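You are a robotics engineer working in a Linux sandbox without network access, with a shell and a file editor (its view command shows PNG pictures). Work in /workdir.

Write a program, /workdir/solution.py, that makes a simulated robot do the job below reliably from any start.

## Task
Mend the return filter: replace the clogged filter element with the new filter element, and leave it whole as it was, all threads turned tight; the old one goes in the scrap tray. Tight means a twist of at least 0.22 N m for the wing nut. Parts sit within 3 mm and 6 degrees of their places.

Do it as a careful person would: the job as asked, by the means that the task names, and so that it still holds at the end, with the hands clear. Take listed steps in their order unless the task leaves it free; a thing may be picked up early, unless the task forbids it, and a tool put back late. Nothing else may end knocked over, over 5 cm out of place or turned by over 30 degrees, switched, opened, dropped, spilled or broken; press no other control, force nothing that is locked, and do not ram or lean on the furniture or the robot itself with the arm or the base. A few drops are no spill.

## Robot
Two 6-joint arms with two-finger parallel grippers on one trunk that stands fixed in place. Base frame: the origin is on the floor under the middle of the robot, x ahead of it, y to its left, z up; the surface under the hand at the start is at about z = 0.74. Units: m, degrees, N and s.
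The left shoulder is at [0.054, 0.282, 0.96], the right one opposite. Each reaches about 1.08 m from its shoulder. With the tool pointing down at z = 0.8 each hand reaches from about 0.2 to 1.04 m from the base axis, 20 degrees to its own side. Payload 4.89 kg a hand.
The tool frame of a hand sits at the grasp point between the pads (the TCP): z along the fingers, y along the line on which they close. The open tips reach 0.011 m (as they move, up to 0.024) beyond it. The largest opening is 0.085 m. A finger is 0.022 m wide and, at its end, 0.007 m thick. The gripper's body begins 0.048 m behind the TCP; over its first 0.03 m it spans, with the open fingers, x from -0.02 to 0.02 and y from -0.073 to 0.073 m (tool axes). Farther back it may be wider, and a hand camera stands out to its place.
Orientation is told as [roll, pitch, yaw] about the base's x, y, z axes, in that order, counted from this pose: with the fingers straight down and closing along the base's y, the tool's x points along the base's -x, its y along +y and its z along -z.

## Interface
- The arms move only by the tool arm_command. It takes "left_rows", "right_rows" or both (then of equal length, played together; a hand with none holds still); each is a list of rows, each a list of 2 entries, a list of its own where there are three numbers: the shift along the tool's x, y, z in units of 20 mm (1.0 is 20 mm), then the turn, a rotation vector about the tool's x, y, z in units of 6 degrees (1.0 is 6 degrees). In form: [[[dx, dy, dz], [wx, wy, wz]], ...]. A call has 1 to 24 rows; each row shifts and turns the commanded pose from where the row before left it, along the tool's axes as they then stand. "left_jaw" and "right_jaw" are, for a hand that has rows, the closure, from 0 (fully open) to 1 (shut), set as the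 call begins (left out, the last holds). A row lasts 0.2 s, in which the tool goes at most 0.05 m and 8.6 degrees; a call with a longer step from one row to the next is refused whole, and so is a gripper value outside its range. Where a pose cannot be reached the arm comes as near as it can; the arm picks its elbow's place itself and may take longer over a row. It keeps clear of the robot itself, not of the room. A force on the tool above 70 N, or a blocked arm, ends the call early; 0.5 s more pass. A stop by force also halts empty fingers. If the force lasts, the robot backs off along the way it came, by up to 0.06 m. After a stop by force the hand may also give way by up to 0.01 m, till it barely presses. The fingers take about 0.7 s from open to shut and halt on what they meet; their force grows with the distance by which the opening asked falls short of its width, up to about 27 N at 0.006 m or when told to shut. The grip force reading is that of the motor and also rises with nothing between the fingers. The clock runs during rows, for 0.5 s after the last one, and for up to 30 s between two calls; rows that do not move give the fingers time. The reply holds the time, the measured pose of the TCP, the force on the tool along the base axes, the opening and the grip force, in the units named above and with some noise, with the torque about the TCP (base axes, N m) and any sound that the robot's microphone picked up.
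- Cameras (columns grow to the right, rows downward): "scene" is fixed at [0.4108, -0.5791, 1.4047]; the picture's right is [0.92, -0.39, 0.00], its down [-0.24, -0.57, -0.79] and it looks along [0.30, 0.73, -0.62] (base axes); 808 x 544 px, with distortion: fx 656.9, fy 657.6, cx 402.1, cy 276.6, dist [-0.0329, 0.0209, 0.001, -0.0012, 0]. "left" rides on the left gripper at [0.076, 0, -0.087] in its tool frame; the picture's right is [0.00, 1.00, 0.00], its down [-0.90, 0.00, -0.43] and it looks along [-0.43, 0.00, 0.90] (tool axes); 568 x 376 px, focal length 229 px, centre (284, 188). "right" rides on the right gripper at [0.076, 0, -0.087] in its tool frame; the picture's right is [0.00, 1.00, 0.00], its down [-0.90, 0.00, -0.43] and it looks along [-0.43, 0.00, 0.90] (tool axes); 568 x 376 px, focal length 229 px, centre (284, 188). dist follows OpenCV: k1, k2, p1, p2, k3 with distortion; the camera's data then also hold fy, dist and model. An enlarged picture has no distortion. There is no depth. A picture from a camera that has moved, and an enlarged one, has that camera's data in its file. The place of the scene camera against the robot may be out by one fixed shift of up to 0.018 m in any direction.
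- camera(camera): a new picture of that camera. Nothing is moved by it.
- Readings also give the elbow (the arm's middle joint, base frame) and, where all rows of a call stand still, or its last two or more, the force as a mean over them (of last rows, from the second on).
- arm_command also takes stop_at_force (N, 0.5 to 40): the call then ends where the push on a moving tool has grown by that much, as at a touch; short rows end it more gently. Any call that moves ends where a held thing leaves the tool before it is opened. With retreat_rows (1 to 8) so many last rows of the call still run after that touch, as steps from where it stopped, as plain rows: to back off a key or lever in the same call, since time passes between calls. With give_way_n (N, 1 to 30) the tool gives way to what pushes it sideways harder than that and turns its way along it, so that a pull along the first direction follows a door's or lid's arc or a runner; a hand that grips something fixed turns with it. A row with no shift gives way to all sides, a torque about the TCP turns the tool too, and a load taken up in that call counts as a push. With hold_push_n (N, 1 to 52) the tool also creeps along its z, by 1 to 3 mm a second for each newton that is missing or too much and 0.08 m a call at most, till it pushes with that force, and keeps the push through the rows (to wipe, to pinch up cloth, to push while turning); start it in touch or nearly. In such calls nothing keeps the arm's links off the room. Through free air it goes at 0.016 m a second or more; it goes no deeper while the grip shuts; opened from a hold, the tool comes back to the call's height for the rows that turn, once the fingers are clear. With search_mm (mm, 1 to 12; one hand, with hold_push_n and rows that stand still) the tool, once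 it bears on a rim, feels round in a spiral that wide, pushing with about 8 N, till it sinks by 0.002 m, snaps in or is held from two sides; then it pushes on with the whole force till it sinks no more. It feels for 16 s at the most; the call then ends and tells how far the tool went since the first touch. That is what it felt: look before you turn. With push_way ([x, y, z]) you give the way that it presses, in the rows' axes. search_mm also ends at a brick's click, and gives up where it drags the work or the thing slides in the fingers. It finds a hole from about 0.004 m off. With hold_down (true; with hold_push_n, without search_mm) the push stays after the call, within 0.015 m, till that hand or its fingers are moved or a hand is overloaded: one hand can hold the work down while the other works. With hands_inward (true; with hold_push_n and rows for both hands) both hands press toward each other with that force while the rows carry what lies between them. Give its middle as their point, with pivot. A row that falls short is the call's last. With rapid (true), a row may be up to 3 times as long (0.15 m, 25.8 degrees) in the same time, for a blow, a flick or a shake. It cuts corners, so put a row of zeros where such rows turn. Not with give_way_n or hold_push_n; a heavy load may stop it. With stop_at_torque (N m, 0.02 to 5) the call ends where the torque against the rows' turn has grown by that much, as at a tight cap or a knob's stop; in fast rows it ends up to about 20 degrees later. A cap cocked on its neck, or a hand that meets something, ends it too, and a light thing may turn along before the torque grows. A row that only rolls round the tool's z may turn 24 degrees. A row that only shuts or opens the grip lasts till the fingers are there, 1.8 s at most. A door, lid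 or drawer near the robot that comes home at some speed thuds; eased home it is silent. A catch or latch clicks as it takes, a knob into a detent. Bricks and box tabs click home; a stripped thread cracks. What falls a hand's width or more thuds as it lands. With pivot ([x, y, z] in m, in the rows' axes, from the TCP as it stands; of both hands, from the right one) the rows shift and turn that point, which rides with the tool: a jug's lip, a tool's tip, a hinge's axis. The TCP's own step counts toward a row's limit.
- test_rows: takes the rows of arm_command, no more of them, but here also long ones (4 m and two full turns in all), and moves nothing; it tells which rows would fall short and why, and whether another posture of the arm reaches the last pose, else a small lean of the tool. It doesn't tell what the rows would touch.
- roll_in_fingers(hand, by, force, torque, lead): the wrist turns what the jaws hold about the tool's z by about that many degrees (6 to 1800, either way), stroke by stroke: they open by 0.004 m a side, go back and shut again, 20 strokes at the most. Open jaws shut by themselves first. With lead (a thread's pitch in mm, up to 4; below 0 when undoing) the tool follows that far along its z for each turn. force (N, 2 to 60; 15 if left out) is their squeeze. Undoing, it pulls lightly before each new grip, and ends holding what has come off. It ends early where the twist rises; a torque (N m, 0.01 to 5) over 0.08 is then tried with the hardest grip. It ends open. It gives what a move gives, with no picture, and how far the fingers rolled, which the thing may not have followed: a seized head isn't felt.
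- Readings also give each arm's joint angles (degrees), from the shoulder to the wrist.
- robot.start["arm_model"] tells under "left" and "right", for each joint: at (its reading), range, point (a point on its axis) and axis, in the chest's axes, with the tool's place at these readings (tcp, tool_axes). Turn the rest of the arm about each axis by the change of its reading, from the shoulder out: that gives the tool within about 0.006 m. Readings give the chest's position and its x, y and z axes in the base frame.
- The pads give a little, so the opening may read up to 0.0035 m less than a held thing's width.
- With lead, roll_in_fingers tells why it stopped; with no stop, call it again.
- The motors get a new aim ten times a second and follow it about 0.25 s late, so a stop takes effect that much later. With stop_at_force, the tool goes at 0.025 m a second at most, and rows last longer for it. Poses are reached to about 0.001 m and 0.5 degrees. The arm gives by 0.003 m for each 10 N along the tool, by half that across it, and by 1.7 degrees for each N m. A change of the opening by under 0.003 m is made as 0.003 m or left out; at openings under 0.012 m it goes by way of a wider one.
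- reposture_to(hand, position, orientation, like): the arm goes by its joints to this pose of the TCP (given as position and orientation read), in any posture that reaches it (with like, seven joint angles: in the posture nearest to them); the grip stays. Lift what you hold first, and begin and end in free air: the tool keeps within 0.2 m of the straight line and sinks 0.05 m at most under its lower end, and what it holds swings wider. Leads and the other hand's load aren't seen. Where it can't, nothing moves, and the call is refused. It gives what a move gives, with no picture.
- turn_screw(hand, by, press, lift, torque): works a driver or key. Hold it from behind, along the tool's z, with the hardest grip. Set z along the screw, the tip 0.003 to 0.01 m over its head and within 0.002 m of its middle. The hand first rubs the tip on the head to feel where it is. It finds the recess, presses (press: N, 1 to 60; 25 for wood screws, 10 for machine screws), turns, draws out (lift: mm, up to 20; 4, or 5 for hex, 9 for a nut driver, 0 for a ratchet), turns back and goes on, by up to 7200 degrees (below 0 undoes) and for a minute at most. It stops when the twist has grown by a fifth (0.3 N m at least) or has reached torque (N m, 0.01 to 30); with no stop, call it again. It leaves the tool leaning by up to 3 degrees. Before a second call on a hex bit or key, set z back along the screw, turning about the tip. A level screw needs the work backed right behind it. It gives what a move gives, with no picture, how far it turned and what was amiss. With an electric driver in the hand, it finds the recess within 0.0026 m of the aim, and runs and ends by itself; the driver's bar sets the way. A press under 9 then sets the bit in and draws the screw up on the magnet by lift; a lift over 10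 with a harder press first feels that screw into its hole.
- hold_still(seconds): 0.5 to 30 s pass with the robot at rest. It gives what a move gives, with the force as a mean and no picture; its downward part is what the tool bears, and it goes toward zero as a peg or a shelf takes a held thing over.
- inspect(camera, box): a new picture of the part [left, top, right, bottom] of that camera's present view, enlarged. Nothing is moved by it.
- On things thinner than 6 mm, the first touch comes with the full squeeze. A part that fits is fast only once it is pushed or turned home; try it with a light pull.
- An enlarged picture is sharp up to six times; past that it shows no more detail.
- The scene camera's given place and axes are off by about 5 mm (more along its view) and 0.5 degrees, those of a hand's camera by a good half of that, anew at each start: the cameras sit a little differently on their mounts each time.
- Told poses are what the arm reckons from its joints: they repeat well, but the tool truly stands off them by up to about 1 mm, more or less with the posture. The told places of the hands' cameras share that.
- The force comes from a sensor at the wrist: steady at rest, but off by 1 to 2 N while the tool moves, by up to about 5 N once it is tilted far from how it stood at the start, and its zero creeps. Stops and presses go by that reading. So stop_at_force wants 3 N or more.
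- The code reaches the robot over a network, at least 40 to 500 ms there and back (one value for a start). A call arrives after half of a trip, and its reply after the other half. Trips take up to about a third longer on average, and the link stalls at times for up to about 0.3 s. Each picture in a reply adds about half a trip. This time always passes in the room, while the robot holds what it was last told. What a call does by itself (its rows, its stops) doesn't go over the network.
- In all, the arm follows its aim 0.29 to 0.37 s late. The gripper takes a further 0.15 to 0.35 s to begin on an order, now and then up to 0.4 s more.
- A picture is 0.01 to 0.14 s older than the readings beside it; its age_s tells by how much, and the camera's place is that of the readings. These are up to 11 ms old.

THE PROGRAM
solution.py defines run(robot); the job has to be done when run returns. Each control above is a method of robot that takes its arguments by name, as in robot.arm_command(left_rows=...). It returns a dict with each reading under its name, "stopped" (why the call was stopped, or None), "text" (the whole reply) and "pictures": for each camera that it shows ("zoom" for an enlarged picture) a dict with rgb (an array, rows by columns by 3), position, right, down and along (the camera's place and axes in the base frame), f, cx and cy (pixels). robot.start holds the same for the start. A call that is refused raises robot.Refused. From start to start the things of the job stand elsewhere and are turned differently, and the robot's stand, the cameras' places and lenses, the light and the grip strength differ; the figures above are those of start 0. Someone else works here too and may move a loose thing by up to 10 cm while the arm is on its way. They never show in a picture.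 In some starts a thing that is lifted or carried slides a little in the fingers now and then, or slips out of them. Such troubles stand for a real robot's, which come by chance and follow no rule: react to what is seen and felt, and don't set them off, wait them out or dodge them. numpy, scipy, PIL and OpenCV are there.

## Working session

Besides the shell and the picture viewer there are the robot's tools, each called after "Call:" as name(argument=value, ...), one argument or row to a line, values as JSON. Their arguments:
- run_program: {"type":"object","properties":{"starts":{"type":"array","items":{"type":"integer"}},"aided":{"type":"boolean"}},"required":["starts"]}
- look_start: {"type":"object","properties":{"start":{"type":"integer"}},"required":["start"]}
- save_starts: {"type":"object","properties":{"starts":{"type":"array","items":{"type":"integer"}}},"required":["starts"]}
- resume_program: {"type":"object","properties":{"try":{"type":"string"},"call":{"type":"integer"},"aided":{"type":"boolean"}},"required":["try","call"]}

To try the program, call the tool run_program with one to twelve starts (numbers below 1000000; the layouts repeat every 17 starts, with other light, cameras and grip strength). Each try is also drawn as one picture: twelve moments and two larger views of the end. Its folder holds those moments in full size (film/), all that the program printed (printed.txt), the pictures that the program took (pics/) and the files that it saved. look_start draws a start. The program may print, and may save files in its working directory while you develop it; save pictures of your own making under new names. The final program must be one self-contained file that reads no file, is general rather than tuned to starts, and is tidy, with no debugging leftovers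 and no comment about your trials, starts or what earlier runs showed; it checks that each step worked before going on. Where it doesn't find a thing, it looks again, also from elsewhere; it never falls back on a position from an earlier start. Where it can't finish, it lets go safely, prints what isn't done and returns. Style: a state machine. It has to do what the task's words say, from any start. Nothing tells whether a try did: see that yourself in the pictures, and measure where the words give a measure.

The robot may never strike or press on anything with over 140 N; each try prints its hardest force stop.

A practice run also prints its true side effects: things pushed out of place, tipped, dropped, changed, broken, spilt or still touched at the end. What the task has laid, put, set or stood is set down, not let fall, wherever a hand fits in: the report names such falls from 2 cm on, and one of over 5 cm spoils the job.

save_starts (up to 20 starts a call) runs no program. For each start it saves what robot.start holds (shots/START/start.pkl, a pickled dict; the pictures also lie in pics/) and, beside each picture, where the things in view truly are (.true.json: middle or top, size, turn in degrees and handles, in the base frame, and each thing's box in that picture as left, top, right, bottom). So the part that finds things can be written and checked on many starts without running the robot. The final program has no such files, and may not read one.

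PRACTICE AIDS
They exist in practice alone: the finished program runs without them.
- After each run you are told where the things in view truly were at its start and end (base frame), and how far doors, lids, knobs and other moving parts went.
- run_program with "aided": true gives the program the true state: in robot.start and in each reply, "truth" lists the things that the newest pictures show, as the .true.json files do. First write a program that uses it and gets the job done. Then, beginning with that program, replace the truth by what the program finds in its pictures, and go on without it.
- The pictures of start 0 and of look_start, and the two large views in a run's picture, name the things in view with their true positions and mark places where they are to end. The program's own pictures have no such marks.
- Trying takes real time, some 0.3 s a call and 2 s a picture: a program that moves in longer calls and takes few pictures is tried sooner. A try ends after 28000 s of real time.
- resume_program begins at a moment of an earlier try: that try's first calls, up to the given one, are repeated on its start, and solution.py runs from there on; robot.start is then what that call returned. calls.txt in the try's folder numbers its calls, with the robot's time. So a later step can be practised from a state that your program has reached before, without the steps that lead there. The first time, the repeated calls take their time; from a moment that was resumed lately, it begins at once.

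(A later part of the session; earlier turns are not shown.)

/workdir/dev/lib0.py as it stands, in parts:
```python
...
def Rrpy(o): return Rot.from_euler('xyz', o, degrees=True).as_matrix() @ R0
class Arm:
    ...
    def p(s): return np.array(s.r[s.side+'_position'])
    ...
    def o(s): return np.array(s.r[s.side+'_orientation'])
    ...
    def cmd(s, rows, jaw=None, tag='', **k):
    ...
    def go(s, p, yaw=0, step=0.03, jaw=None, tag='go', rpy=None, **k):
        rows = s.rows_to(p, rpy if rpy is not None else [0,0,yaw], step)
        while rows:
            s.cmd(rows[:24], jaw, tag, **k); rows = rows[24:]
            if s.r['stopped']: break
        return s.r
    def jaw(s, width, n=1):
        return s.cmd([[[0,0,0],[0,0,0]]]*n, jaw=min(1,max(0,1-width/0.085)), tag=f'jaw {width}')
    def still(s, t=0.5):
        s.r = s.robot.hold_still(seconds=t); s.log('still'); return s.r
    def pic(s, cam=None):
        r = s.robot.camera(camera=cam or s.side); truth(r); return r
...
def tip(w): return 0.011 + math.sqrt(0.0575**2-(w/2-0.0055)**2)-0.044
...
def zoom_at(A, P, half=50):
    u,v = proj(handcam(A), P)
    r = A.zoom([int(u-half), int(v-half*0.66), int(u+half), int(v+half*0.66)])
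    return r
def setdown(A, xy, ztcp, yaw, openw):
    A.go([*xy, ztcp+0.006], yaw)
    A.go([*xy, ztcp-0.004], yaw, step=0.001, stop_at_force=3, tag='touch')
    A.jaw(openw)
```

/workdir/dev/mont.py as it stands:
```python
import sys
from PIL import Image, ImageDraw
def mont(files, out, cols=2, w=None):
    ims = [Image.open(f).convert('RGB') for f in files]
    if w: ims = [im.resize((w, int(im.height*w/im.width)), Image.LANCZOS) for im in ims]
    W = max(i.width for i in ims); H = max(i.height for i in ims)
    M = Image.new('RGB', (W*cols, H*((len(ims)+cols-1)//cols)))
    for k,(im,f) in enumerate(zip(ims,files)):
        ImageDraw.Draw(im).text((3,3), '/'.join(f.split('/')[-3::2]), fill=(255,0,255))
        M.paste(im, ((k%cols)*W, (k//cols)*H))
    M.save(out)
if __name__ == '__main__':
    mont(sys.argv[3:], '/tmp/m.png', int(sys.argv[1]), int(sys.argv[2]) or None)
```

```bash
cd /workdir/dev && cat > e6.py <<'EOF'
def T(r, *names):
    for t in r.get('truth', []):
        if any(n in t['name'] for n in names): print('      T', t['name'], t.get('centre'), 'yaw', t['yaw'], 'tilt', t.get('tilt'), t.get('foot_top_z'))
def run(robot):
    L = Arm(robot, 'left')
    c = np.array([0.685, 0.04])
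    L.go([c[0], c[1]+0.001, 0.91], 90)
    L.go([c[0], c[1]+0.001, 0.899], 90, step=0.001, stop_at_force=4, tag='touch')
    L.still()
    T(zoom_at(L, [*c, 0.89], 60), 'nut', 'head')
    for k in range(18):
        rows = [[[0,0,0.625/8/20],[0,0,22.5/6]]]*8
        if k == 0:
            L.cmd([[[0,0,0.05],Z]])
            L.cmd(rows, tag=f'stroke {k}', stop_at_torque=0.15, pivot=[0.001,0,0])
        else:
            L.cmd(rows, tag=f'stroke {k}', stop_at_torque=0.15)
        stopped = L.r['stopped']
        if stopped: print(stopped)
        L.still()
        if k < 3 or stopped: T(zoom_at(L, [*c, 0.89], 60), 'nut', 'head')
        if stopped: break
        if k < 3:
            L.cmd([[[0,0,-0.06],Z]]+[[Z,Z]]*2, tag='pull')
            L.cmd([[[0,0,0.06],Z]], tag='unpull')
        L.jaw(0.055)
        L.cmd([[Z,[0,0,-22.5/6]]]*8, tag='back')
        if k == 0: L.go([*c, L.cp[2]], 90)
        L.jaw(0)
    for k in range(14):
        L.cmd([[Z,[0,0,2/6]]]+[[Z,Z]]*3, tag='twist')
        if abs(L.r['left_ft_torque'][2])>0.45: break
    T(zoom_at(L, [*c, 0.89], 60), 'nut', 'head')
    L.jaw(0.055)
    L.go([*c, 0.93], L.o[2])
    T(zoom_at(L, [*c, 0.87], 60), 'nut', 'head', 'collar', 'housing')
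EOF
cat lib0.py e6.py > ../solution.py; tail -1 ../runs/007_start0/calls.txt
```

```text
324 505.8 s inspect
```

Call:
resume_program(
  try="007_start0",
  call=324,
  aided=true,
)

```text
start 0: the program ran to its end; ended at 669 s after 96 calls; force stops 0; side effects: none; picture: runs/008_start0/film.png
truly, at the start (base frame, m): new filter element middle [0.828, 0.149, 0.762], turned 99.0 degrees; filter housing middle [0.685, 0.04, 0.82], turned -90.0 degrees; sealing collar middle [0.685, 0.04, 0.866], turned -90.0 degrees; wing nut middle [0.685, 0.04, 0.879], turned -90.0 degrees; filter scrap top [0.725, -0.185, 0.744], turned -90.0 degrees; scrap tray middle [0.725, -0.185, 0.757], turned -90.0 degrees; filter head middle [0.685, 0.04, 0.814], turned -90.0 degrees
truly, at the end (base frame, m): new filter element middle [0.686, 0.04, 0.807], turned 98.0 degrees; bypass disc middle [0.685, 0.04, 0.833], turned -90.0 degrees; element spring middle [0.644, 0.276, 0.746], turned -93.0 degrees; filter housing middle [0.685, 0.04, 0.82], turned -91.0 degrees; sealing collar middle [0.685, 0.04, 0.866], turned -173.0 degrees; wing nut middle [0.685, 0.04, 0.879], turned 70.0 degrees; clogged filter element middle [0.719, -0.171, 0.766], turned -90.0 degrees; filter scrap top [0.725, -0.185, 0.744], turned -90.0 degrees; filter head middle [0.685, 0.04, 0.814], turned -90.0 degrees; scrap tray middle [0.725, -0.185, 0.757], turned -90.0 degrees; leaflet middle [1.002, 0.153, 0.873], turned -80.0 degrees
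0.1, 0.05] op=0.0167 g=27.0 j6=87.8 stop=None
twist t=650.6 p=[0.6843, 0.0384, 0.8941] e=[-0.7 -1.6  0. ] o=[0.0, -0.1, 64.7] F=[-0.1, 0.2, 0.6] T=[-0.05, 0.06, 0.06] op=0.0167 g=26.9 j6=85.7 stop=None
twist t=652.1 p=[0.6843, 0.0384, 0.8941] e=[-0.7 -1.6  0. ] o=[0.1, -0.1, 62.8] F=[0.2, -0.1, 1.1] T=[-0.02, 0.05, 0.06] op=0.0167 g=26.5 j6=83.8 stop=None
twist t=653.7 p=[0.6842, 0.0384, 0.8941] e=[-0.8 -1.6  0. ] o=[0.1, -0.1, 60.7] F=[0.0, 0.1, 0.8] T=[-0.01, 0.05, 0.08] op=0.0167 g=27.6 j6=81.7 stop=None
twist t=655.2 p=[0.6842, 0.0385, 0.894] e=[-0.8 -1.5 -0.1] o=[0.1, -0.1, 58.9] F=[-0.2, 0.1, 0.6] T=[0.03, 0.01, 0.07] op=0.0167 g=26.5 j6=79.8 stop=None
twist t=656.8 p=[0.6842, 0.0386, 0.894] e=[-0.8 -1.4 -0.1] o=[0.1, -0.1, 56.8] F=[0.1, 0.2, 0.5] T=[0.01, 0.03, 0.06] op=0.0167 g=26.8 j6=77.7 stop=None
twist t=658.4 p=[0.6845, 0.0387, 0.8941] e=[-0.5 -1.3  0. ] o=[0.1, -0.1, 54.9] F=[-0.4, 0.5, 0.5] T=[-0.06, -0.01, 0.06] op=0.0167 g=27.2 j6=75.8 stop=None
twist t=659.9 p=[0.6843, 0.0386, 0.8941] e=[-0.7 -1.4  0. ] o=[-0.1, -0.1, 52.9] F=[-1.8, 0.4, 1.1] T=[-0.1, -0.11, 0.07] op=0.0167 g=26.9 j6=73.8 stop=None
twist t=661.5 p=[0.6841, 0.0386, 0.894] e=[-0.9 -1.4 -0.1] o=[-0.1, -0.1, 51.0] F=[-0.7, 0.4, 0.8] T=[-0.07, 0.04, 0.06] op=0.0167 g=27.3 j6=71.9 stop=None
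twist t=663.0 p=[0.6844, 0.0386, 0.8941] e=[-0.6 -1.4  0. ] o=[0.0, 0.0, 49.1] F=[-2.7, 0.9, 1.1] T=[0.01, 0.0, 0.1] op=0.0167 g=26.8 j6=70.0 stop=None
twist t=664.6 p=[0.6842, 0.0386, 0.8941] e=[-0.8 -1.4  0. ] o=[0.1, -0.2, 46.9] F=[-2.8, 1.0, 0.7] T=[0.0, 0.11, 0.09] op=0.0167 g=27.0 j6=67.8 stop=None
twist t=666.1 p=[0.6844, 0.0386, 0.8941] e=[-0.6 -1.4  0. ] o=[0.3, -0.1, 45.0] F=[-3.4, 1.3, 1.2] T=[0.01, -0.06, 0.09] op=0.0167 g=26.8 j6=65.9 stop=None
      T wing nut [0.686, 0.04, 0.88] yaw 70.0 tilt 0 [0.87, 0.889]
      T filter head [0.685, 0.04, 0.815] yaw -90.0 tilt 0 [0.748, 0.881]
jaw 0.055 t=668.0 p=[0.6844, 0.0387, 0.8942] e=[-0.6 -1.3  0.1] o=[-0.2, -0.3, 45.0] F=[-0.6, 0.0, 1.1] T=[-0.02, -0.08, 0.01] op=0.0551 g=0.0 j6=65.9 stop=None
go t=669.1 p=[0.6847, 0.0387, 0.9299] e=[-0.3 -1.3 -0.1] o=[-0.2, -0.3, 45.0] F=[-0.5, 0.2, 0.0] T=[-0.04, -0.06, -0.01] op=0.0551 g=0.0 j6=65.9 stop=None
      T filter housing [0.685, 0.04, 0.82] yaw -91.0 tilt 0 [0.778, 0.863]
      T sealing collar [0.685, 0.04, 0.866] yaw -173.0 tilt 0 [0.863, 0.87]
      T wing nut [0.685, 0.04, 0.879] yaw 70.0 tilt 0 [0.87, 0.889]
      T filter head [0.685, 0.04, 0.814] yaw -90.0 tilt 0 [0.748, 0.881]
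```

```bash
cd /workdir; cat runs/008_start0/printed.txt | sed -e 's/stop=None//' -e 's/ t=[^ ]*//' -e 's/ g=[^ ]* j6=[^ ]*//' | grep -vE "^back|jaw 0.055|filter head|^twist" | cut -c1-150 | awk 'NR<24 || NR>52'
```

```text
go p=[0.6847, 0.0411, 0.9104] e=[-0.3  0.1  0.4] o=[0.0, 0.1, 90.3] F=[0.0, -0.5, 0.7] T=[0.05, 0.01, 0.02] op=0.0167 
touch p=[0.6848, 0.0412, 0.9033] e=[-0.2  0.2  0. ] o=[-0.1, 0.1, 90.3] F=[0.1, -0.2, 0.2] T=[0.02, 0.03, 0.01] op=0.0167 stop=stopped in row 9 (
still p=[0.6848, 0.0412, 0.9033] e=[-0.2  0.2  0. ] o=[-0.1, 0.1, 90.3] F=[0.2, -0.4, 0.3] T=[0.05, 0.04, 0.01] op=0.0167 
      T wing nut [0.685, 0.04, 0.887] yaw 89.0 tilt 0 [0.877, 0.896]
 p=[0.6848, 0.0412, 0.9033] e=[-0.2  0.2  1. ] o=[-0.1, 0.1, 90.3] F=[0.2, -0.7, 0.3] T=[0.1, 0.02, 0.01] op=0.0167 
stroke 0 p=[0.6845, 0.0386, 0.9028] e=[-0.5 -2.4  1.1] o=[-0.1, -0.2, -89.8] F=[-1.5, -0.8, 3.4] T=[-0.08, 0.08, 0.04] op=0.0167 
still p=[0.6846, 0.0386, 0.9028] e=[-0.4 -2.4  1.1] o=[-0.1, -0.1, -89.8] F=[-1.3, -0.6, 3.4] T=[-0.02, 0.05, -0.01] op=0.0167 
      T wing nut [0.685, 0.04, 0.886] yaw -91.0 tilt 0 [0.877, 0.896]
pull p=[0.6845, 0.0386, 0.9028] e=[-0.5 -2.4 -0.1] o=[0.0, -0.1, -89.6] F=[0.0, 0.1, 0.8] T=[-0.02, 0.02, -0.01] op=0.0167 
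unpull p=[0.6846, 0.0386, 0.9028] e=[-0.4 -2.4  1.1] o=[0.0, -0.1, -89.6] F=[-0.3, 0.3, 2.8] T=[-0.03, 0.01, -0.01] op=0.0167 
go p=[0.6842, 0.0369, 0.9017] e=[-0.8 -3.1  0. ] o=[0.1, -0.2, 89.9] F=[-0.3, 0.0, 0.5] T=[-0.02, -0.02, 0.0] op=0.0558 
jaw 0 p=[0.6848, 0.0368, 0.9017] e=[-0.2 -3.2  0. ] o=[0.2, -0.2, 90.1] F=[-0.9, -2.6, 0.7] T=[-0.05, -0.05, 0.02] op=0.0167 
stroke 1 p=[0.6853, 0.0395, 0.9023] e=[ 0.3 -0.5  1.3] o=[0.0, 0.4, -89.6] F=[-0.9, 3.8, 3.2] T=[0.07, -0.01, 0.04] op=0.0167 
still p=[0.6853, 0.0395, 0.9023] e=[ 0.3 -0.5  1.3] o=[0.1, 0.5, -89.6] F=[-1.2, 3.7, 2.8] T=[0.09, -0.08, 0.02] op=0.0167 
      T wing nut [0.685, 0.037, 0.887] yaw 89.0 tilt 1 [0.877, 0.897]
pull p=[0.6853, 0.0394, 0.9023] e=[ 0.3 -0.6  0.1] o=[0.1, 0.3, -89.7] F=[0.7, 3.6, 0.2] T=[0.09, -0.13, 0.04] op=0.0167 
unpull p=[0.6853, 0.0397, 0.9022] e=[ 0.3 -0.3  1.2] o=[0.1, 0.2, -89.7] F=[0.6, 3.6, 2.6] T=[0.09, -0.12, 0.02] op=0.0167 
jaw 0 p=[0.685, 0.0376, 0.9011] e=[ 0.  -2.4  0.1] o=[0.0, 0.0, 90.4] F=[2.0, -0.3, 0.7] T=[0.0, -0.12, 0.0] op=0.0167 
stroke 2 p=[0.6849, 0.0395, 0.9012] e=[-0.1 -0.5  0.8] o=[0.0, 0.6, -90.1] F=[-0.7, 4.1, 3.5] T=[0.1, -0.02, 0.03] op=0.0167 
still p=[0.6849, 0.0394, 0.9012] e=[-0.1 -0.6  0.8] o=[0.1, 0.5, -90.2] F=[-1.5, 4.0, 3.5] T=[0.09, -0.14, 0.03] op=0.0167 
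      T wing nut [0.685, 0.038, 0.886] yaw -91.0 tilt 1 [0.876, 0.896]
pull p=[0.6848, 0.0397, 0.9011] e=[-0.2 -0.3 -0.5] o=[0.2, 0.5, -90.2] F=[0.1, 2.8, 0.6] T=[0.05, -0.13, 0.01] op=0.0167 
unpull p=[0.6848, 0.0395, 0.9011] e=[-0.2 -0.5  0.7] o=[0.2, 0.5, -90.2] F=[0.3, 3.7, 2.6] T=[0.1, -0.14, 0.02] op=0.0167 
     ['stopped in row 3 (left hand): the torque grew by the amount asked; the commanded pose is now the measured one']
stopped in row 3 (left hand): the torque grew by the amount asked; the commanded pose is now the measured one
still p=[0.6845, 0.0382, 0.8941] e=[-0.5 -1.8  0. ] o=[-0.1, -0.2, 72.7] F=[1.0, 0.3, 0.8] T=[-0.04, 0.06, -0.02] op=0.0167 
      T wing nut [0.685, 0.04, 0.879] yaw 92.0 tilt 0 [0.87, 0.889]
      T wing nut [0.686, 0.04, 0.88] yaw 70.0 tilt 0 [0.87, 0.889]
go p=[0.6847, 0.0387, 0.9299] e=[-0.3 -1.3 -0.1] o=[-0.2, -0.3, 45.0] F=[-0.5, 0.2, 0.0] T=[-0.04, -0.06, -0.01] op=0.0551 
      T filter housing [0.685, 0.04, 0.82] yaw -91.0 tilt 0 [0.778, 0.863]
      T sealing collar [0.685, 0.04, 0.866] yaw -173.0 tilt 0 [0.863, 0.87]
      T wing nut [0.685, 0.04, 0.879] yaw 70.0 tilt 0 [0.87, 0.889]
```

```bash
cd /workdir; cat runs/008_start0/printed.txt | sed -e 's/stop=None//' -e 's/ t=[^ ]*//' -e 's/ g=[^ ]* j6=[^ ]*//' | grep -E "^stroke|^twist" | cut -c1-150; ls runs/008_start0/pics | tail -8;  python3 dev/mont.py 3 0 $(ls runs/008_start0/pics/*.png | tail -3); grep -n "" runs/008_start0/calls.txt | sed -n '395,404p'
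```

```text
stroke 0 p=[0.6845, 0.0386, 0.9028] e=[-0.5 -2.4  1.1] o=[-0.1, -0.2, -89.8] F=[-1.5, -0.8, 3.4] T=[-0.08, 0.08, 0.04] op=0.0167 
stroke 1 p=[0.6853, 0.0395, 0.9023] e=[ 0.3 -0.5  1.3] o=[0.0, 0.4, -89.6] F=[-0.9, 3.8, 3.2] T=[0.07, -0.01, 0.04] op=0.0167 
stroke 2 p=[0.6849, 0.0395, 0.9012] e=[-0.1 -0.5  0.8] o=[0.0, 0.6, -90.1] F=[-0.7, 4.1, 3.5] T=[0.1, -0.02, 0.03] op=0.0167 
stroke 3 p=[0.6849, 0.0392, 0.9003] e=[-0.1 -0.8  0.5] o=[0.1, 0.4, -89.9] F=[1.3, 2.4, 1.1] T=[0.16, -0.06, 0.02] op=0.0167 
stroke 4 p=[0.6853, 0.0391, 0.8999] e=[ 0.3 -0.9  0.7] o=[0.1, 0.5, -90.0] F=[-1.1, 4.3, 4.3] T=[0.03, 0.06, 0.04] op=0.0167 
stroke 5 p=[0.685, 0.0396, 0.8988] e=[ 0.  -0.4  0.3] o=[0.1, 0.2, -89.9] F=[0.5, 3.7, 2.3] T=[-0.03, 0.06, 0.03] op=0.0167 
stroke 6 p=[0.6852, 0.0399, 0.8977] e=[ 0.2 -0.1 -0.2] o=[-0.1, 0.2, -90.0] F=[1.3, 4.2, 2.8] T=[0.09, 0.03, 0.03] op=0.0167 
stroke 7 p=[0.685, 0.0395, 0.8972] e=[ 0.  -0.5 -0.1] o=[0.0, 0.3, -89.9] F=[1.3, 4.5, 2.5] T=[0.12, -0.03, 0.03] op=0.0167 
stroke 8 p=[0.6853, 0.0398, 0.896] e=[ 0.3 -0.2 -0.7] o=[-0.1, 0.4, -89.9] F=[0.2, 3.9, 1.0] T=[0.19, -0.04, 0.04] op=0.0167 
stroke 9 p=[0.685, 0.0398, 0.8955] e=[ 0.  -0.2 -0.5] o=[-0.1, 0.4, -90.0] F=[-0.7, 4.7, 2.0] T=[0.12, 0.0, 0.03] op=0.0167 
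stroke 10 p=[0.6849, 0.0395, 0.8948] e=[-0.1 -0.5 -0.6] o=[-0.1, 0.4, -90.0] F=[-1.1, 5.2, 3.9] T=[0.18, -0.03, 0.04] op=0.0167 
stroke 11 p=[0.6851, 0.0395, 0.8943] e=[ 0.1 -0.5 -0.5] o=[-0.1, 0.6, -89.7] F=[-0.8, 5.1, 3.1] T=[0.19, -0.07, 0.1] op=0.0167 
stroke 12 p=[0.6845, 0.0382, 0.8941] e=[-0.5 -1.8  0. ] o=[-0.1, -0.2, 72.5] F=[0.5, 0.2, 1.3] T=[-0.06, 0.0, -0.09] op=0.0167 stop=stopped in row 3 (
twist p=[0.6845, 0.0382, 0.8941] e=[-0.5 -1.8  0. ] o=[0.1, -0.2, 70.8] F=[-0.2, 0.3, 0.7] T=[-0.06, 0.05, 0.05] op=0.0167 
twist p=[0.6845, 0.0382, 0.8941] e=[-0.5 -1.8  0. ] o=[0.2, -0.2, 68.8] F=[-0.3, -0.4, 1.7] T=[0.03, 0.03, 0.06] op=0.0167 
twist p=[0.6843, 0.0383, 0.8941] e=[-0.7 -1.7  0. ] o=[-0.1, -0.1, 66.9] F=[-0.4, 0.2, 0.9] T=[-0.05, 0.1, 0.05] op=0.0167 
twist p=[0.6843, 0.0384, 0.8941] e=[-0.7 -1.6  0. ] o=[0.0, -0.1, 64.7] F=[-0.1, 0.2, 0.6] T=[-0.05, 0.06, 0.06] op=0.0167 
twist p=[0.6843, 0.0384, 0.8941] e=[-0.7 -1.6  0. ] o=[0.1, -0.1, 62.8] F=[0.2, -0.1, 1.1] T=[-0.02, 0.05, 0.06] op=0.0167 
twist p=[0.6842, 0.0384, 0.8941] e=[-0.8 -1.6  0. ] o=[0.1, -0.1, 60.7] F=[0.0, 0.1, 0.8] T=[-0.01, 0.05, 0.08] op=0.0167 
twist p=[0.6842, 0.0385, 0.894] e=[-0.8 -1.5 -0.1] o=[0.1, -0.1, 58.9] F=[-0.2, 0.1, 0.6] T=[0.03, 0.01, 0.07] op=0.0167 
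twist p=[0.6842, 0.0386, 0.894] e=[-0.8 -1.4 -0.1] o=[0.1, -0.1, 56.8] F=[0.1, 0.2, 0.5] T=[0.01, 0.03, 0.06] op=0.0167 
twist p=[0.6845, 0.0387, 0.8941] e=[-0.5 -1.3  0. ] o=[0.1, -0.1, 54.9] F=[-0.4, 0.5, 0.5] T=[-0.06, -0.01, 0.06] op=0.0167 
twist p=[0.6843, 0.0386, 0.8941] e=[-0.7 -1.4  0. ] o=[-0.1, -0.1, 52.9] F=[-1.8, 0.4, 1.1] T=[-0.1, -0.11, 0.07] op=0.0167 
twist p=[0.6841, 0.0386, 0.894] e=[-0.9 -1.4 -0.1] o=[-0.1, -0.1, 51.0] F=[-0.7, 0.4, 0.8] T=[-0.07, 0.04, 0.06] op=0.0167 
twist p=[0.6844, 0.0386, 0.8941] e=[-0.6 -1.4  0. ] o=[0.0, 0.0, 49.1] F=[-2.7, 0.9, 1.1] T=[0.01, 0.0, 0.1] op=0.0167 
twist p=[0.6842, 0.0386, 0.8941] e=[-0.8 -1.4  0. ] o=[0.1, -0.2, 46.9] F=[-2.8, 1.0, 0.7] T=[0.0, 0.11, 0.09] op=0.0167 
twist p=[0.6844, 0.0386, 0.8941] e=[-0.6 -1.4  0. ] o=[0.3, -0.1, 45.0] F=[-3.4, 1.3, 1.2] T=[0.01, -0.06, 0.09] op=0.0167 
403_zoom.json
403_zoom.png
459_zoom.json
459_zoom.png
475_zoom.json
475_zoom.png
478_zoom.json
478_zoom.png
395:395 634.1 s arm_command
396:396 635.3 s hold_still
397:397 637.7 s arm_command
398:398 640.2 s arm_command
399:399 641.8 s arm_command
400:400 643.0 s arm_command
401:401 644.1 s hold_still
402:402 644.3 s inspect
403:403 645.9 s arm_command
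404:404 647.5 s arm_command
```

View /tmp/m.png

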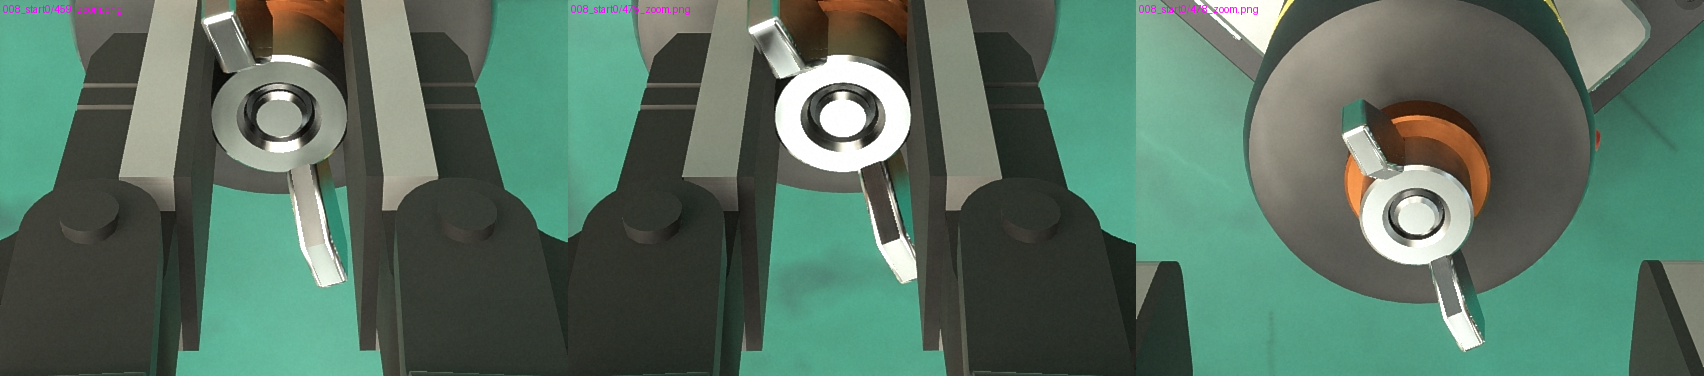

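```bash
cd /workdir/dev && cat > e7.py <<'EOF'
def T(r, *names):
    for t in r.get('truth', []):
        if any(n in t['name'] for n in names): print('      T', t['name'], t.get('centre'), 'yaw', t['yaw'], 'tilt', t.get('tilt'), t.get('foot_top_z'))
def run(robot):
    L = Arm(robot, 'left')
    c = np.array([0.685, 0.04])
    L.go([*c, 0.92], 70, jaw=0.4)
    L.cp = L.p.copy()
    L.go([*c, 0.8965], 70)
    L.jaw(0)
    for k in range(30):
        L.cmd([[Z,[0,0,5/6]]]+[[Z,Z]]*3, tag='twist')
        if k%5==4: T(zoom_at(L, [*c, 0.88], 60), 'nut', 'head')
        if abs(L.r['left_ft_torque'][2])>0.6: break
    T(zoom_at(L, [*c, 0.89], 60), 'nut', 'head')
    L.jaw(0.055)
    L.go([*c, 0.93], L.o[2])
    T(zoom_at(L, [*c, 0.87], 60), 'nut', 'head', 'collar', 'housing')
EOF
cat lib0.py e7.py > ../solution.py; tail -1 ../runs/008_start0/calls.txt
```

```text
420 669.3 s inspect
```

Call:
resume_program(
  try="008_start0",
  call=420,
  aided=true,
)

```text
start 0: the program ran to its end; ended at 696 s after 21 calls; force stops 0; side effects: none; picture: runs/009_start0/film.png
truly, at the start (base frame, m): new filter element middle [0.828, 0.149, 0.762], turned 99.0 degrees; filter housing middle [0.685, 0.04, 0.82], turned -90.0 degrees; sealing collar middle [0.685, 0.04, 0.866], turned -90.0 degrees; wing nut middle [0.685, 0.04, 0.879], turned -90.0 degrees; filter scrap top [0.725, -0.185, 0.744], turned -90.0 degrees; scrap tray middle [0.725, -0.185, 0.757], turned -90.0 degrees; filter head middle [0.685, 0.04, 0.814], turned -90.0 degrees
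truly, at the end (base frame, m): element spring middle [0.644, 0.276, 0.746], turned -93.0 degrees; filter housing middle [0.685, 0.04, 0.82], turned -91.0 degrees; sealing collar middle [0.685, 0.04, 0.866], turned -173.0 degrees; wing nut middle [0.685, 0.04, 0.879], turned 42.0 degrees; clogged filter element middle [0.719, -0.171, 0.766], turned -90.0 degrees; filter scrap top [0.725, -0.185, 0.744], turned -90.0 degrees; filter head middle [0.685, 0.04, 0.814], turned -91.0 degrees; scrap tray middle [0.725, -0.185, 0.757], turned -90.0 degrees; leaflet middle [1.002, 0.153, 0.873], turned -80.0 degrees
=[0.1, 0.1, 55.4] F=[1.3, -0.2, 1.3] T=[-0.03, -0.06, 0.12] op=0.0167 g=26.7 j6=76.1 stop=None
twist t=679.9 p=[0.6852, 0.0402, 0.8968] e=[0.2 0.2 0.3] o=[0.1, 0.1, 50.4] F=[2.0, -0.3, 1.2] T=[-0.08, -0.01, 0.07] op=0.0167 g=26.4 j6=71.2 stop=None
twist t=681.4 p=[0.6853, 0.0402, 0.8968] e=[0.3 0.2 0.3] o=[0.2, 0.1, 45.5] F=[1.8, -1.1, 1.2] T=[0.04, -0.16, 0.09] op=0.0167 g=26.8 j6=66.2 stop=None
      T wing nut [0.685, 0.04, 0.879] yaw 70.0 tilt 0 [0.87, 0.889]
      T filter head [0.685, 0.04, 0.814] yaw -91.0 tilt 0 [0.748, 0.881]
twist t=683.2 p=[0.6853, 0.0402, 0.8968] e=[0.3 0.2 0.3] o=[0.0, 0.1, 40.4] F=[1.7, -0.7, 1.0] T=[0.01, -0.02, 0.17] op=0.0167 g=27.2 j6=61.1 stop=None
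twist t=684.8 p=[0.685, 0.0402, 0.8969] e=[0.  0.2 0.4] o=[-0.1, 0.0, 35.7] F=[2.3, -1.1, 1.4] T=[-0.01, -0.08, 0.2] op=0.0167 g=27.0 j6=56.5 stop=None
twist t=686.3 p=[0.6851, 0.0401, 0.8968] e=[0.1 0.1 0.3] o=[0.0, 0.0, 30.6] F=[2.1, -2.0, 1.1] T=[0.09, -0.16, 0.3] op=0.0173 g=26.8 j6=51.3 stop=None
twist t=687.9 p=[0.6849, 0.0401, 0.8969] e=[-0.1  0.1  0.4] o=[-0.1, -0.1, 25.8] F=[2.3, -2.2, 0.9] T=[-0.03, -0.11, 0.38] op=0.0173 g=27.0 j6=46.6 stop=None
twist t=689.4 p=[0.6851, 0.0401, 0.8968] e=[0.1 0.1 0.3] o=[0.0, 0.0, 20.9] F=[1.9, -1.9, 0.9] T=[0.14, -0.23, 0.43] op=0.0173 g=26.9 j6=41.6 stop=None
      T wing nut [0.685, 0.04, 0.879] yaw 51.0 tilt 0 [0.87, 0.889]
      T filter head [0.685, 0.04, 0.815] yaw -91.0 tilt 0 [0.748, 0.881]
twist t=691.2 p=[0.6849, 0.0401, 0.8969] e=[-0.1  0.1  0.4] o=[-0.1, 0.0, 16.1] F=[2.7, -1.5, 0.8] T=[-0.15, -0.04, 0.59] op=0.0173 g=26.8 j6=36.9 stop=None
twist t=692.8 p=[0.6851, 0.0401, 0.8968] e=[0.1 0.1 0.3] o=[0.0, 0.0, 11.3] F=[1.9, -1.4, 1.2] T=[0.06, -0.25, 0.68] op=0.0177 g=26.4 j6=32.1 stop=None
      T wing nut [0.685, 0.04, 0.879] yaw 42.0 tilt 0 [0.87, 0.889]
      T filter head [0.685, 0.04, 0.815] yaw -91.0 tilt 0 [0.748, 0.881]
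jaw 0.055 t=694.5 p=[0.6846, 0.0405, 0.8969] e=[-0.4  0.5  0.4] o=[0.0, 0.0, 10.2] F=[-0.3, -0.3, 1.2] T=[0.02, -0.03, 0.01] op=0.0551 g=0.0 j6=30.9 stop=None
go t=695.7 p=[0.6848, 0.0403, 0.9305] e=[-0.2  0.3  0.5] o=[0.0, 0.0, 10.2] F=[-0.5, -0.2, 0.5] T=[0.0, -0.06, -0.01] op=0.0551 g=0.1 j6=30.9 stop=None
      T filter housing [0.685, 0.04, 0.82] yaw -91.0 tilt 0 [0.778, 0.863]
      T sealing collar [0.685, 0.04, 0.866] yaw -173.0 tilt 0 [0.863, 0.87]
      T wing nut [0.685, 0.04, 0.879] yaw 42.0 tilt 0 [0.87, 0.889]
      T filter head [0.685, 0.04, 0.814] yaw -91.0 tilt 0 [0.748, 0.881]
```

```bash
cd /workdir; cat runs/009_start0/printed.txt | sed -e 's/stop=None//' -e 's/ t=[^ ]*//' -e 's/ j6=[^ ]*//' -e 's/ p=\[[^]]*\]//' | cut -c1-150
```

```text
go e=[ 0.1 -0.5 -0.5] o=[0.1, 0.2, 70.4] F=[-0.3, -0.8, 1.1] T=[0.1, -0.03, 0.01] op=0.0513 g=0.1 
go e=[-0.3  0.9  0.2] o=[0.1, 0.2, 70.3] F=[-0.2, 0.3, 1.7] T=[-0.05, -0.01, 0.0] op=0.0513 g=0.0 
jaw 0 e=[0.1 0.7 0.4] o=[0.0, 0.2, 70.3] F=[1.4, -0.4, 1.9] T=[-0.08, -0.09, 0.0] op=0.0167 g=26.9 
twist e=[0.2 0.5 0.3] o=[0.0, 0.1, 65.3] F=[1.7, 1.7, 2.1] T=[0.02, -0.01, 0.08] op=0.0167 g=26.6 
twist e=[0.3 0.5 0.3] o=[0.2, 0.1, 60.5] F=[2.4, -0.7, 1.2] T=[-0.01, -0.17, 0.09] op=0.0167 g=26.9 
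twist e=[0.4 0.6 0.3] o=[0.1, 0.1, 55.4] F=[1.3, -0.2, 1.3] T=[-0.03, -0.06, 0.12] op=0.0167 g=26.7 
twist e=[0.2 0.2 0.3] o=[0.1, 0.1, 50.4] F=[2.0, -0.3, 1.2] T=[-0.08, -0.01, 0.07] op=0.0167 g=26.4 
twist e=[0.3 0.2 0.3] o=[0.2, 0.1, 45.5] F=[1.8, -1.1, 1.2] T=[0.04, -0.16, 0.09] op=0.0167 g=26.8 
      T wing nut [0.685, 0.04, 0.879] yaw 70.0 tilt 0 [0.87, 0.889]
      T filter head [0.685, 0.04, 0.814] yaw -91.0 tilt 0 [0.748, 0.881]
twist e=[0.3 0.2 0.3] o=[0.0, 0.1, 40.4] F=[1.7, -0.7, 1.0] T=[0.01, -0.02, 0.17] op=0.0167 g=27.2 
twist e=[0.  0.2 0.4] o=[-0.1, 0.0, 35.7] F=[2.3, -1.1, 1.4] T=[-0.01, -0.08, 0.2] op=0.0167 g=27.0 
twist e=[0.1 0.1 0.3] o=[0.0, 0.0, 30.6] F=[2.1, -2.0, 1.1] T=[0.09, -0.16, 0.3] op=0.0173 g=26.8 
twist e=[-0.1  0.1  0.4] o=[-0.1, -0.1, 25.8] F=[2.3, -2.2, 0.9] T=[-0.03, -0.11, 0.38] op=0.0173 g=27.0 
twist e=[0.1 0.1 0.3] o=[0.0, 0.0, 20.9] F=[1.9, -1.9, 0.9] T=[0.14, -0.23, 0.43] op=0.0173 g=26.9 
      T wing nut [0.685, 0.04, 0.879] yaw 51.0 tilt 0 [0.87, 0.889]
      T filter head [0.685, 0.04, 0.815] yaw -91.0 tilt 0 [0.748, 0.881]
twist e=[-0.1  0.1  0.4] o=[-0.1, 0.0, 16.1] F=[2.7, -1.5, 0.8] T=[-0.15, -0.04, 0.59] op=0.0173 g=26.8 
twist e=[0.1 0.1 0.3] o=[0.0, 0.0, 11.3] F=[1.9, -1.4, 1.2] T=[0.06, -0.25, 0.68] op=0.0177 g=26.4 
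      T wing nut [0.685, 0.04, 0.879] yaw 42.0 tilt 0 [0.87, 0.889]
      T filter head [0.685, 0.04, 0.815] yaw -91.0 tilt 0 [0.748, 0.881]
jaw 0.055 e=[-0.4  0.5  0.4] o=[0.0, 0.0, 10.2] F=[-0.3, -0.3, 1.2] T=[0.02, -0.03, 0.01] op=0.0551 g=0.0 
go e=[-0.2  0.3  0.5] o=[0.0, 0.0, 10.2] F=[-0.5, -0.2, 0.5] T=[0.0, -0.06, -0.01] op=0.0551 g=0.1 
      T filter housing [0.685, 0.04, 0.82] yaw -91.0 tilt 0 [0.778, 0.863]
      T sealing collar [0.685, 0.04, 0.866] yaw -173.0 tilt 0 [0.863, 0.87]
      T wing nut [0.685, 0.04, 0.879] yaw 42.0 tilt 0 [0.87, 0.889]
      T filter head [0.685, 0.04, 0.814] yaw -91.0 tilt 0 [0.748, 0.881]
```

```bash
cd /workdir; python3 - <<'EOF'
import pickle
from PIL import Image, ImageDraw
W = Image.new('RGB', (426*4, 282*5))
for s in range(17):
    im = Image.fromarray(pickle.load(open(f'shots/{s}/start.pkl','rb'))['pictures']['left']['rgb']).resize((426,282))
    ImageDraw.Draw(im).text((5,5), str(s), fill=(255,0,0))
    W.paste(im, ((s%4)*426, (s//4)*282))
for i,s in enumerate([1,10,15]):
    W.paste(Image.fromarray(pickle.load(open(f'shots/{s}/start.pkl','rb'))['pictures']['right']['rgb']).resize((426,282)), ((i+1)*426, 4*282))
W.save('/tmp/m.png')
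EOF
```

```text
(no output)
```

View /tmp/m.png

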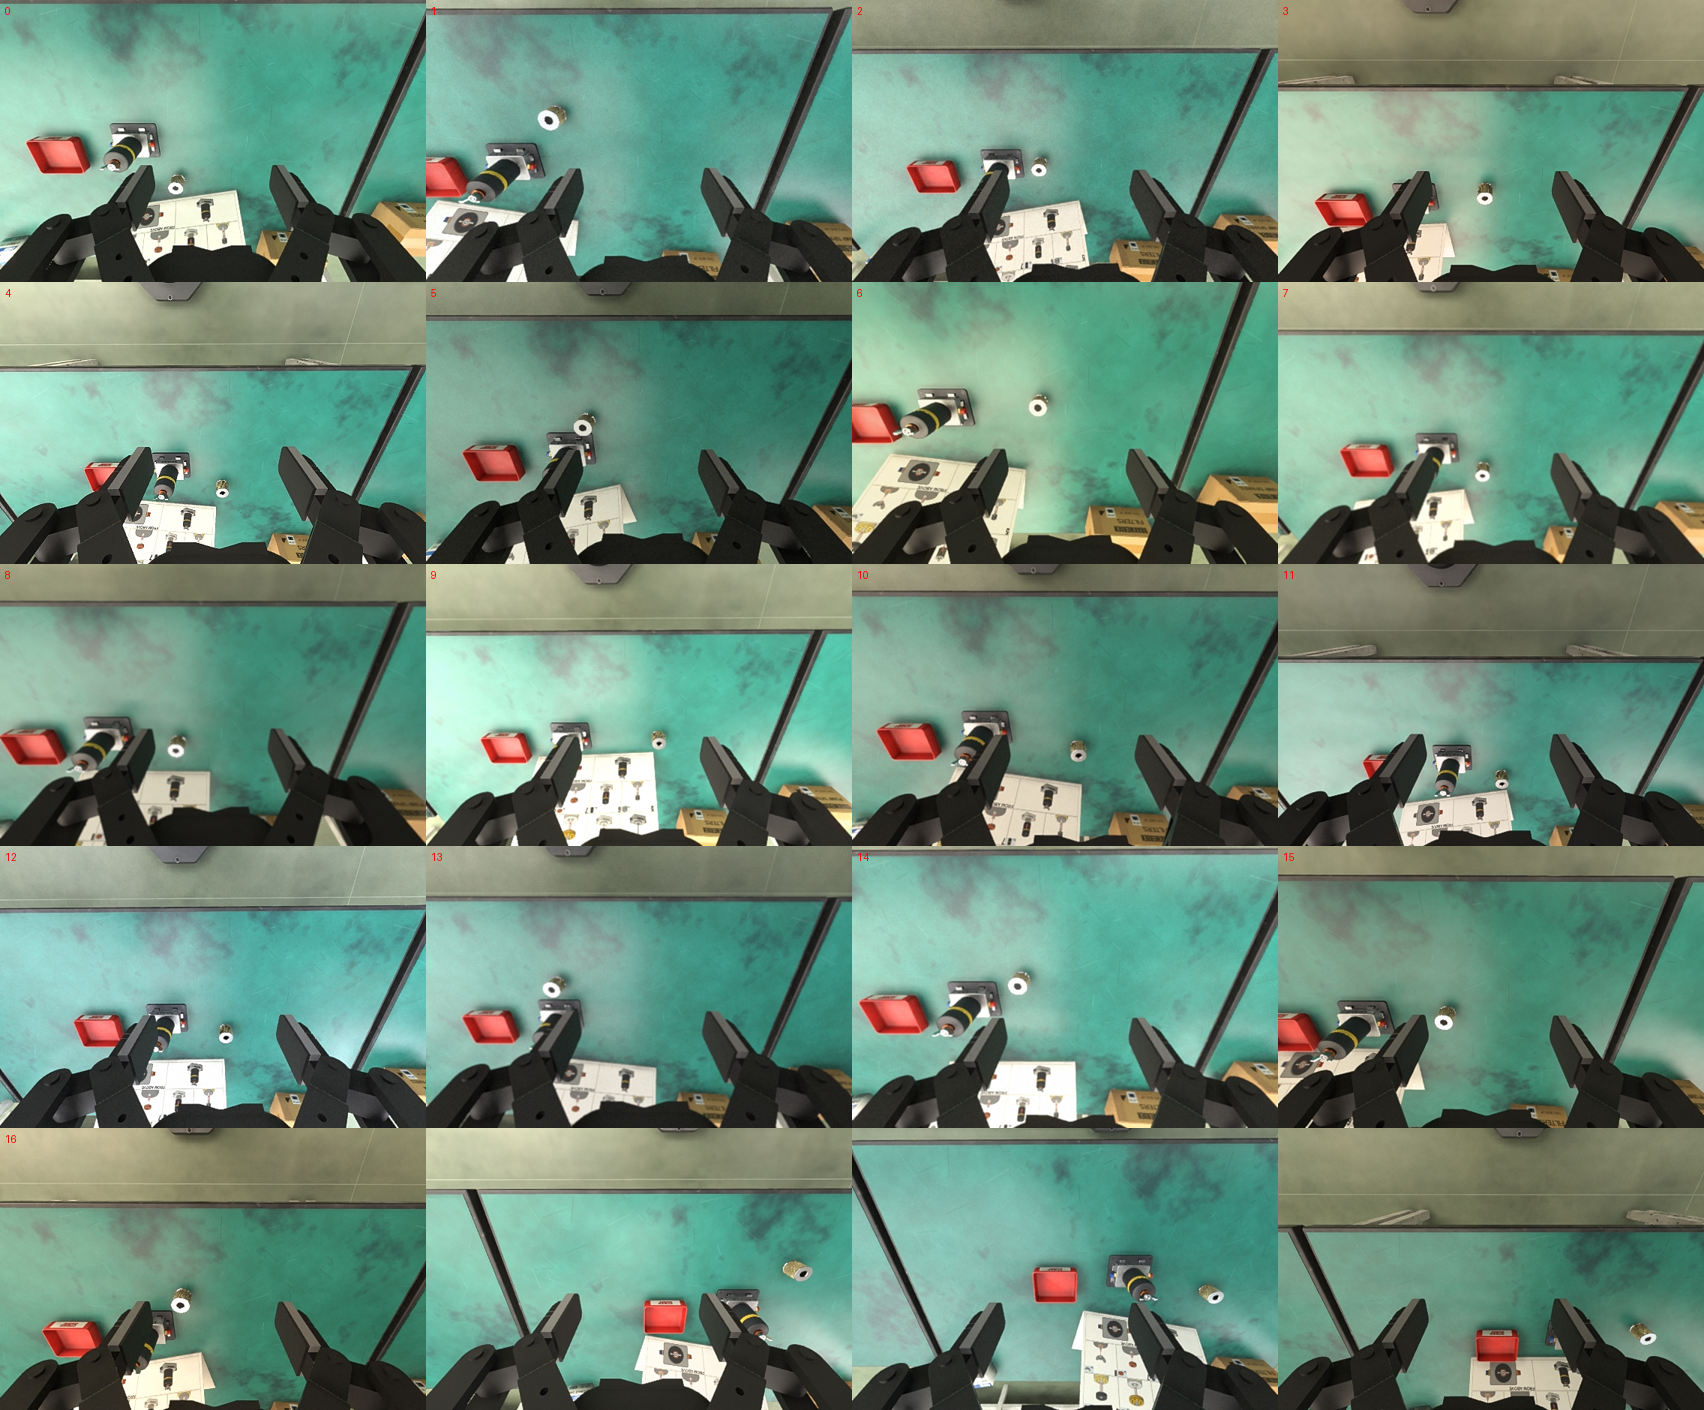

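```bash
cd /workdir/dev && cat > e8.py <<'EOF'
import json
def T(r, *names):
    for t in r.get('truth', []):
        if any(n in t['name'] for n in names): print('      T', t['name'], t.get('centre'), 'yaw', t['yaw'], 'tilt', t.get('tilt'), t.get('foot_top_z'))
def get(r, n):
    for t in r['truth']:
        if n in t['name']: return np.array(t['centre'])
def mount(A):
    p = A.robot.start['pictures'][A.side]; s = A.robot.start
    R = Rrpy(s[A.side+'_orientation']); o = np.array(s[A.side+'_position'])
    return R.T@(p['position']-o), R.T@np.array([p['right'],p['down'],p['along']]).T
def handcam(A):
    t, M = mount(A); W = A.R@M
    return dict(position=A.p+A.R@t, right=W[:,0], down=W[:,1], along=W[:,2], f=229.3, cx=284, cy=188)
def run(robot):
    L, R = Arm(robot, 'left'), Arm(robot, 'right')
    print('mount', mount(L), mount(R))
    c = get(robot.start, 'housing')[:2]; e = get(robot.start, 'new')[:2]
    L.go([0.72,0.22,1.10]); L.pic(); R.r = L.r
    R.go([0.72,-0.22,1.10]); R.pic()
    dl, dr = np.hypot(c[0]-.06, c[1]-.42), np.hypot(c[0]-.06, c[1]+.42)
    A, B = (L, R) if dl < dr else (R, L)
    B.go([0.55, 0.38 if B is L else -0.38, 1.1])
    back = np.array([0.06, 0.42 if A is L else -0.42]) - c; back /= np.linalg.norm(back)
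    A.go([*(c+0.05*back), 1.0], 0); zoom_at(A, [*c, 0.87], 45)
    for yaw in (0, 90, -90):
        A.go([*c, 0.93], yaw); zoom_at(A, [*c, 0.87], 60)
    A.go([*c, 0.93], 0)
    if A is R:
        R.go([0.55,-0.38,1.1]); A = L
    A.go([*e, 0.93], 0)
    for k in range(2):
        A.go([*e, 0.84], 0, jaw=0)
        r = zoom_at(A, [*e, 0.784], 60); T(r, 'new')
        if get(r,'new') is not None: e = get(r,'new')[:2]
        A.go([*e, 0.84], 0)
        A.go([*e, 0.769+tip(0.045)], 0)
        A.jaw(0)
        A.go([*e, 0.95], 0, tag='lift'); T(zoom_at(A, [*e, 0.94], 70), 'new')
        e = np.array([c[0]-0.15, 0.3+0.1*k])
        A.go([*e, 0.95], 0, tag='carry'); T(zoom_at(A, [*e, 0.94], 70), 'new')
        setdown(A, e, 0.769+tip(0.045), 0, 0.07)
EOF
cat lib0.py e8.py > ../solution.py
```

```text
(no output)
```

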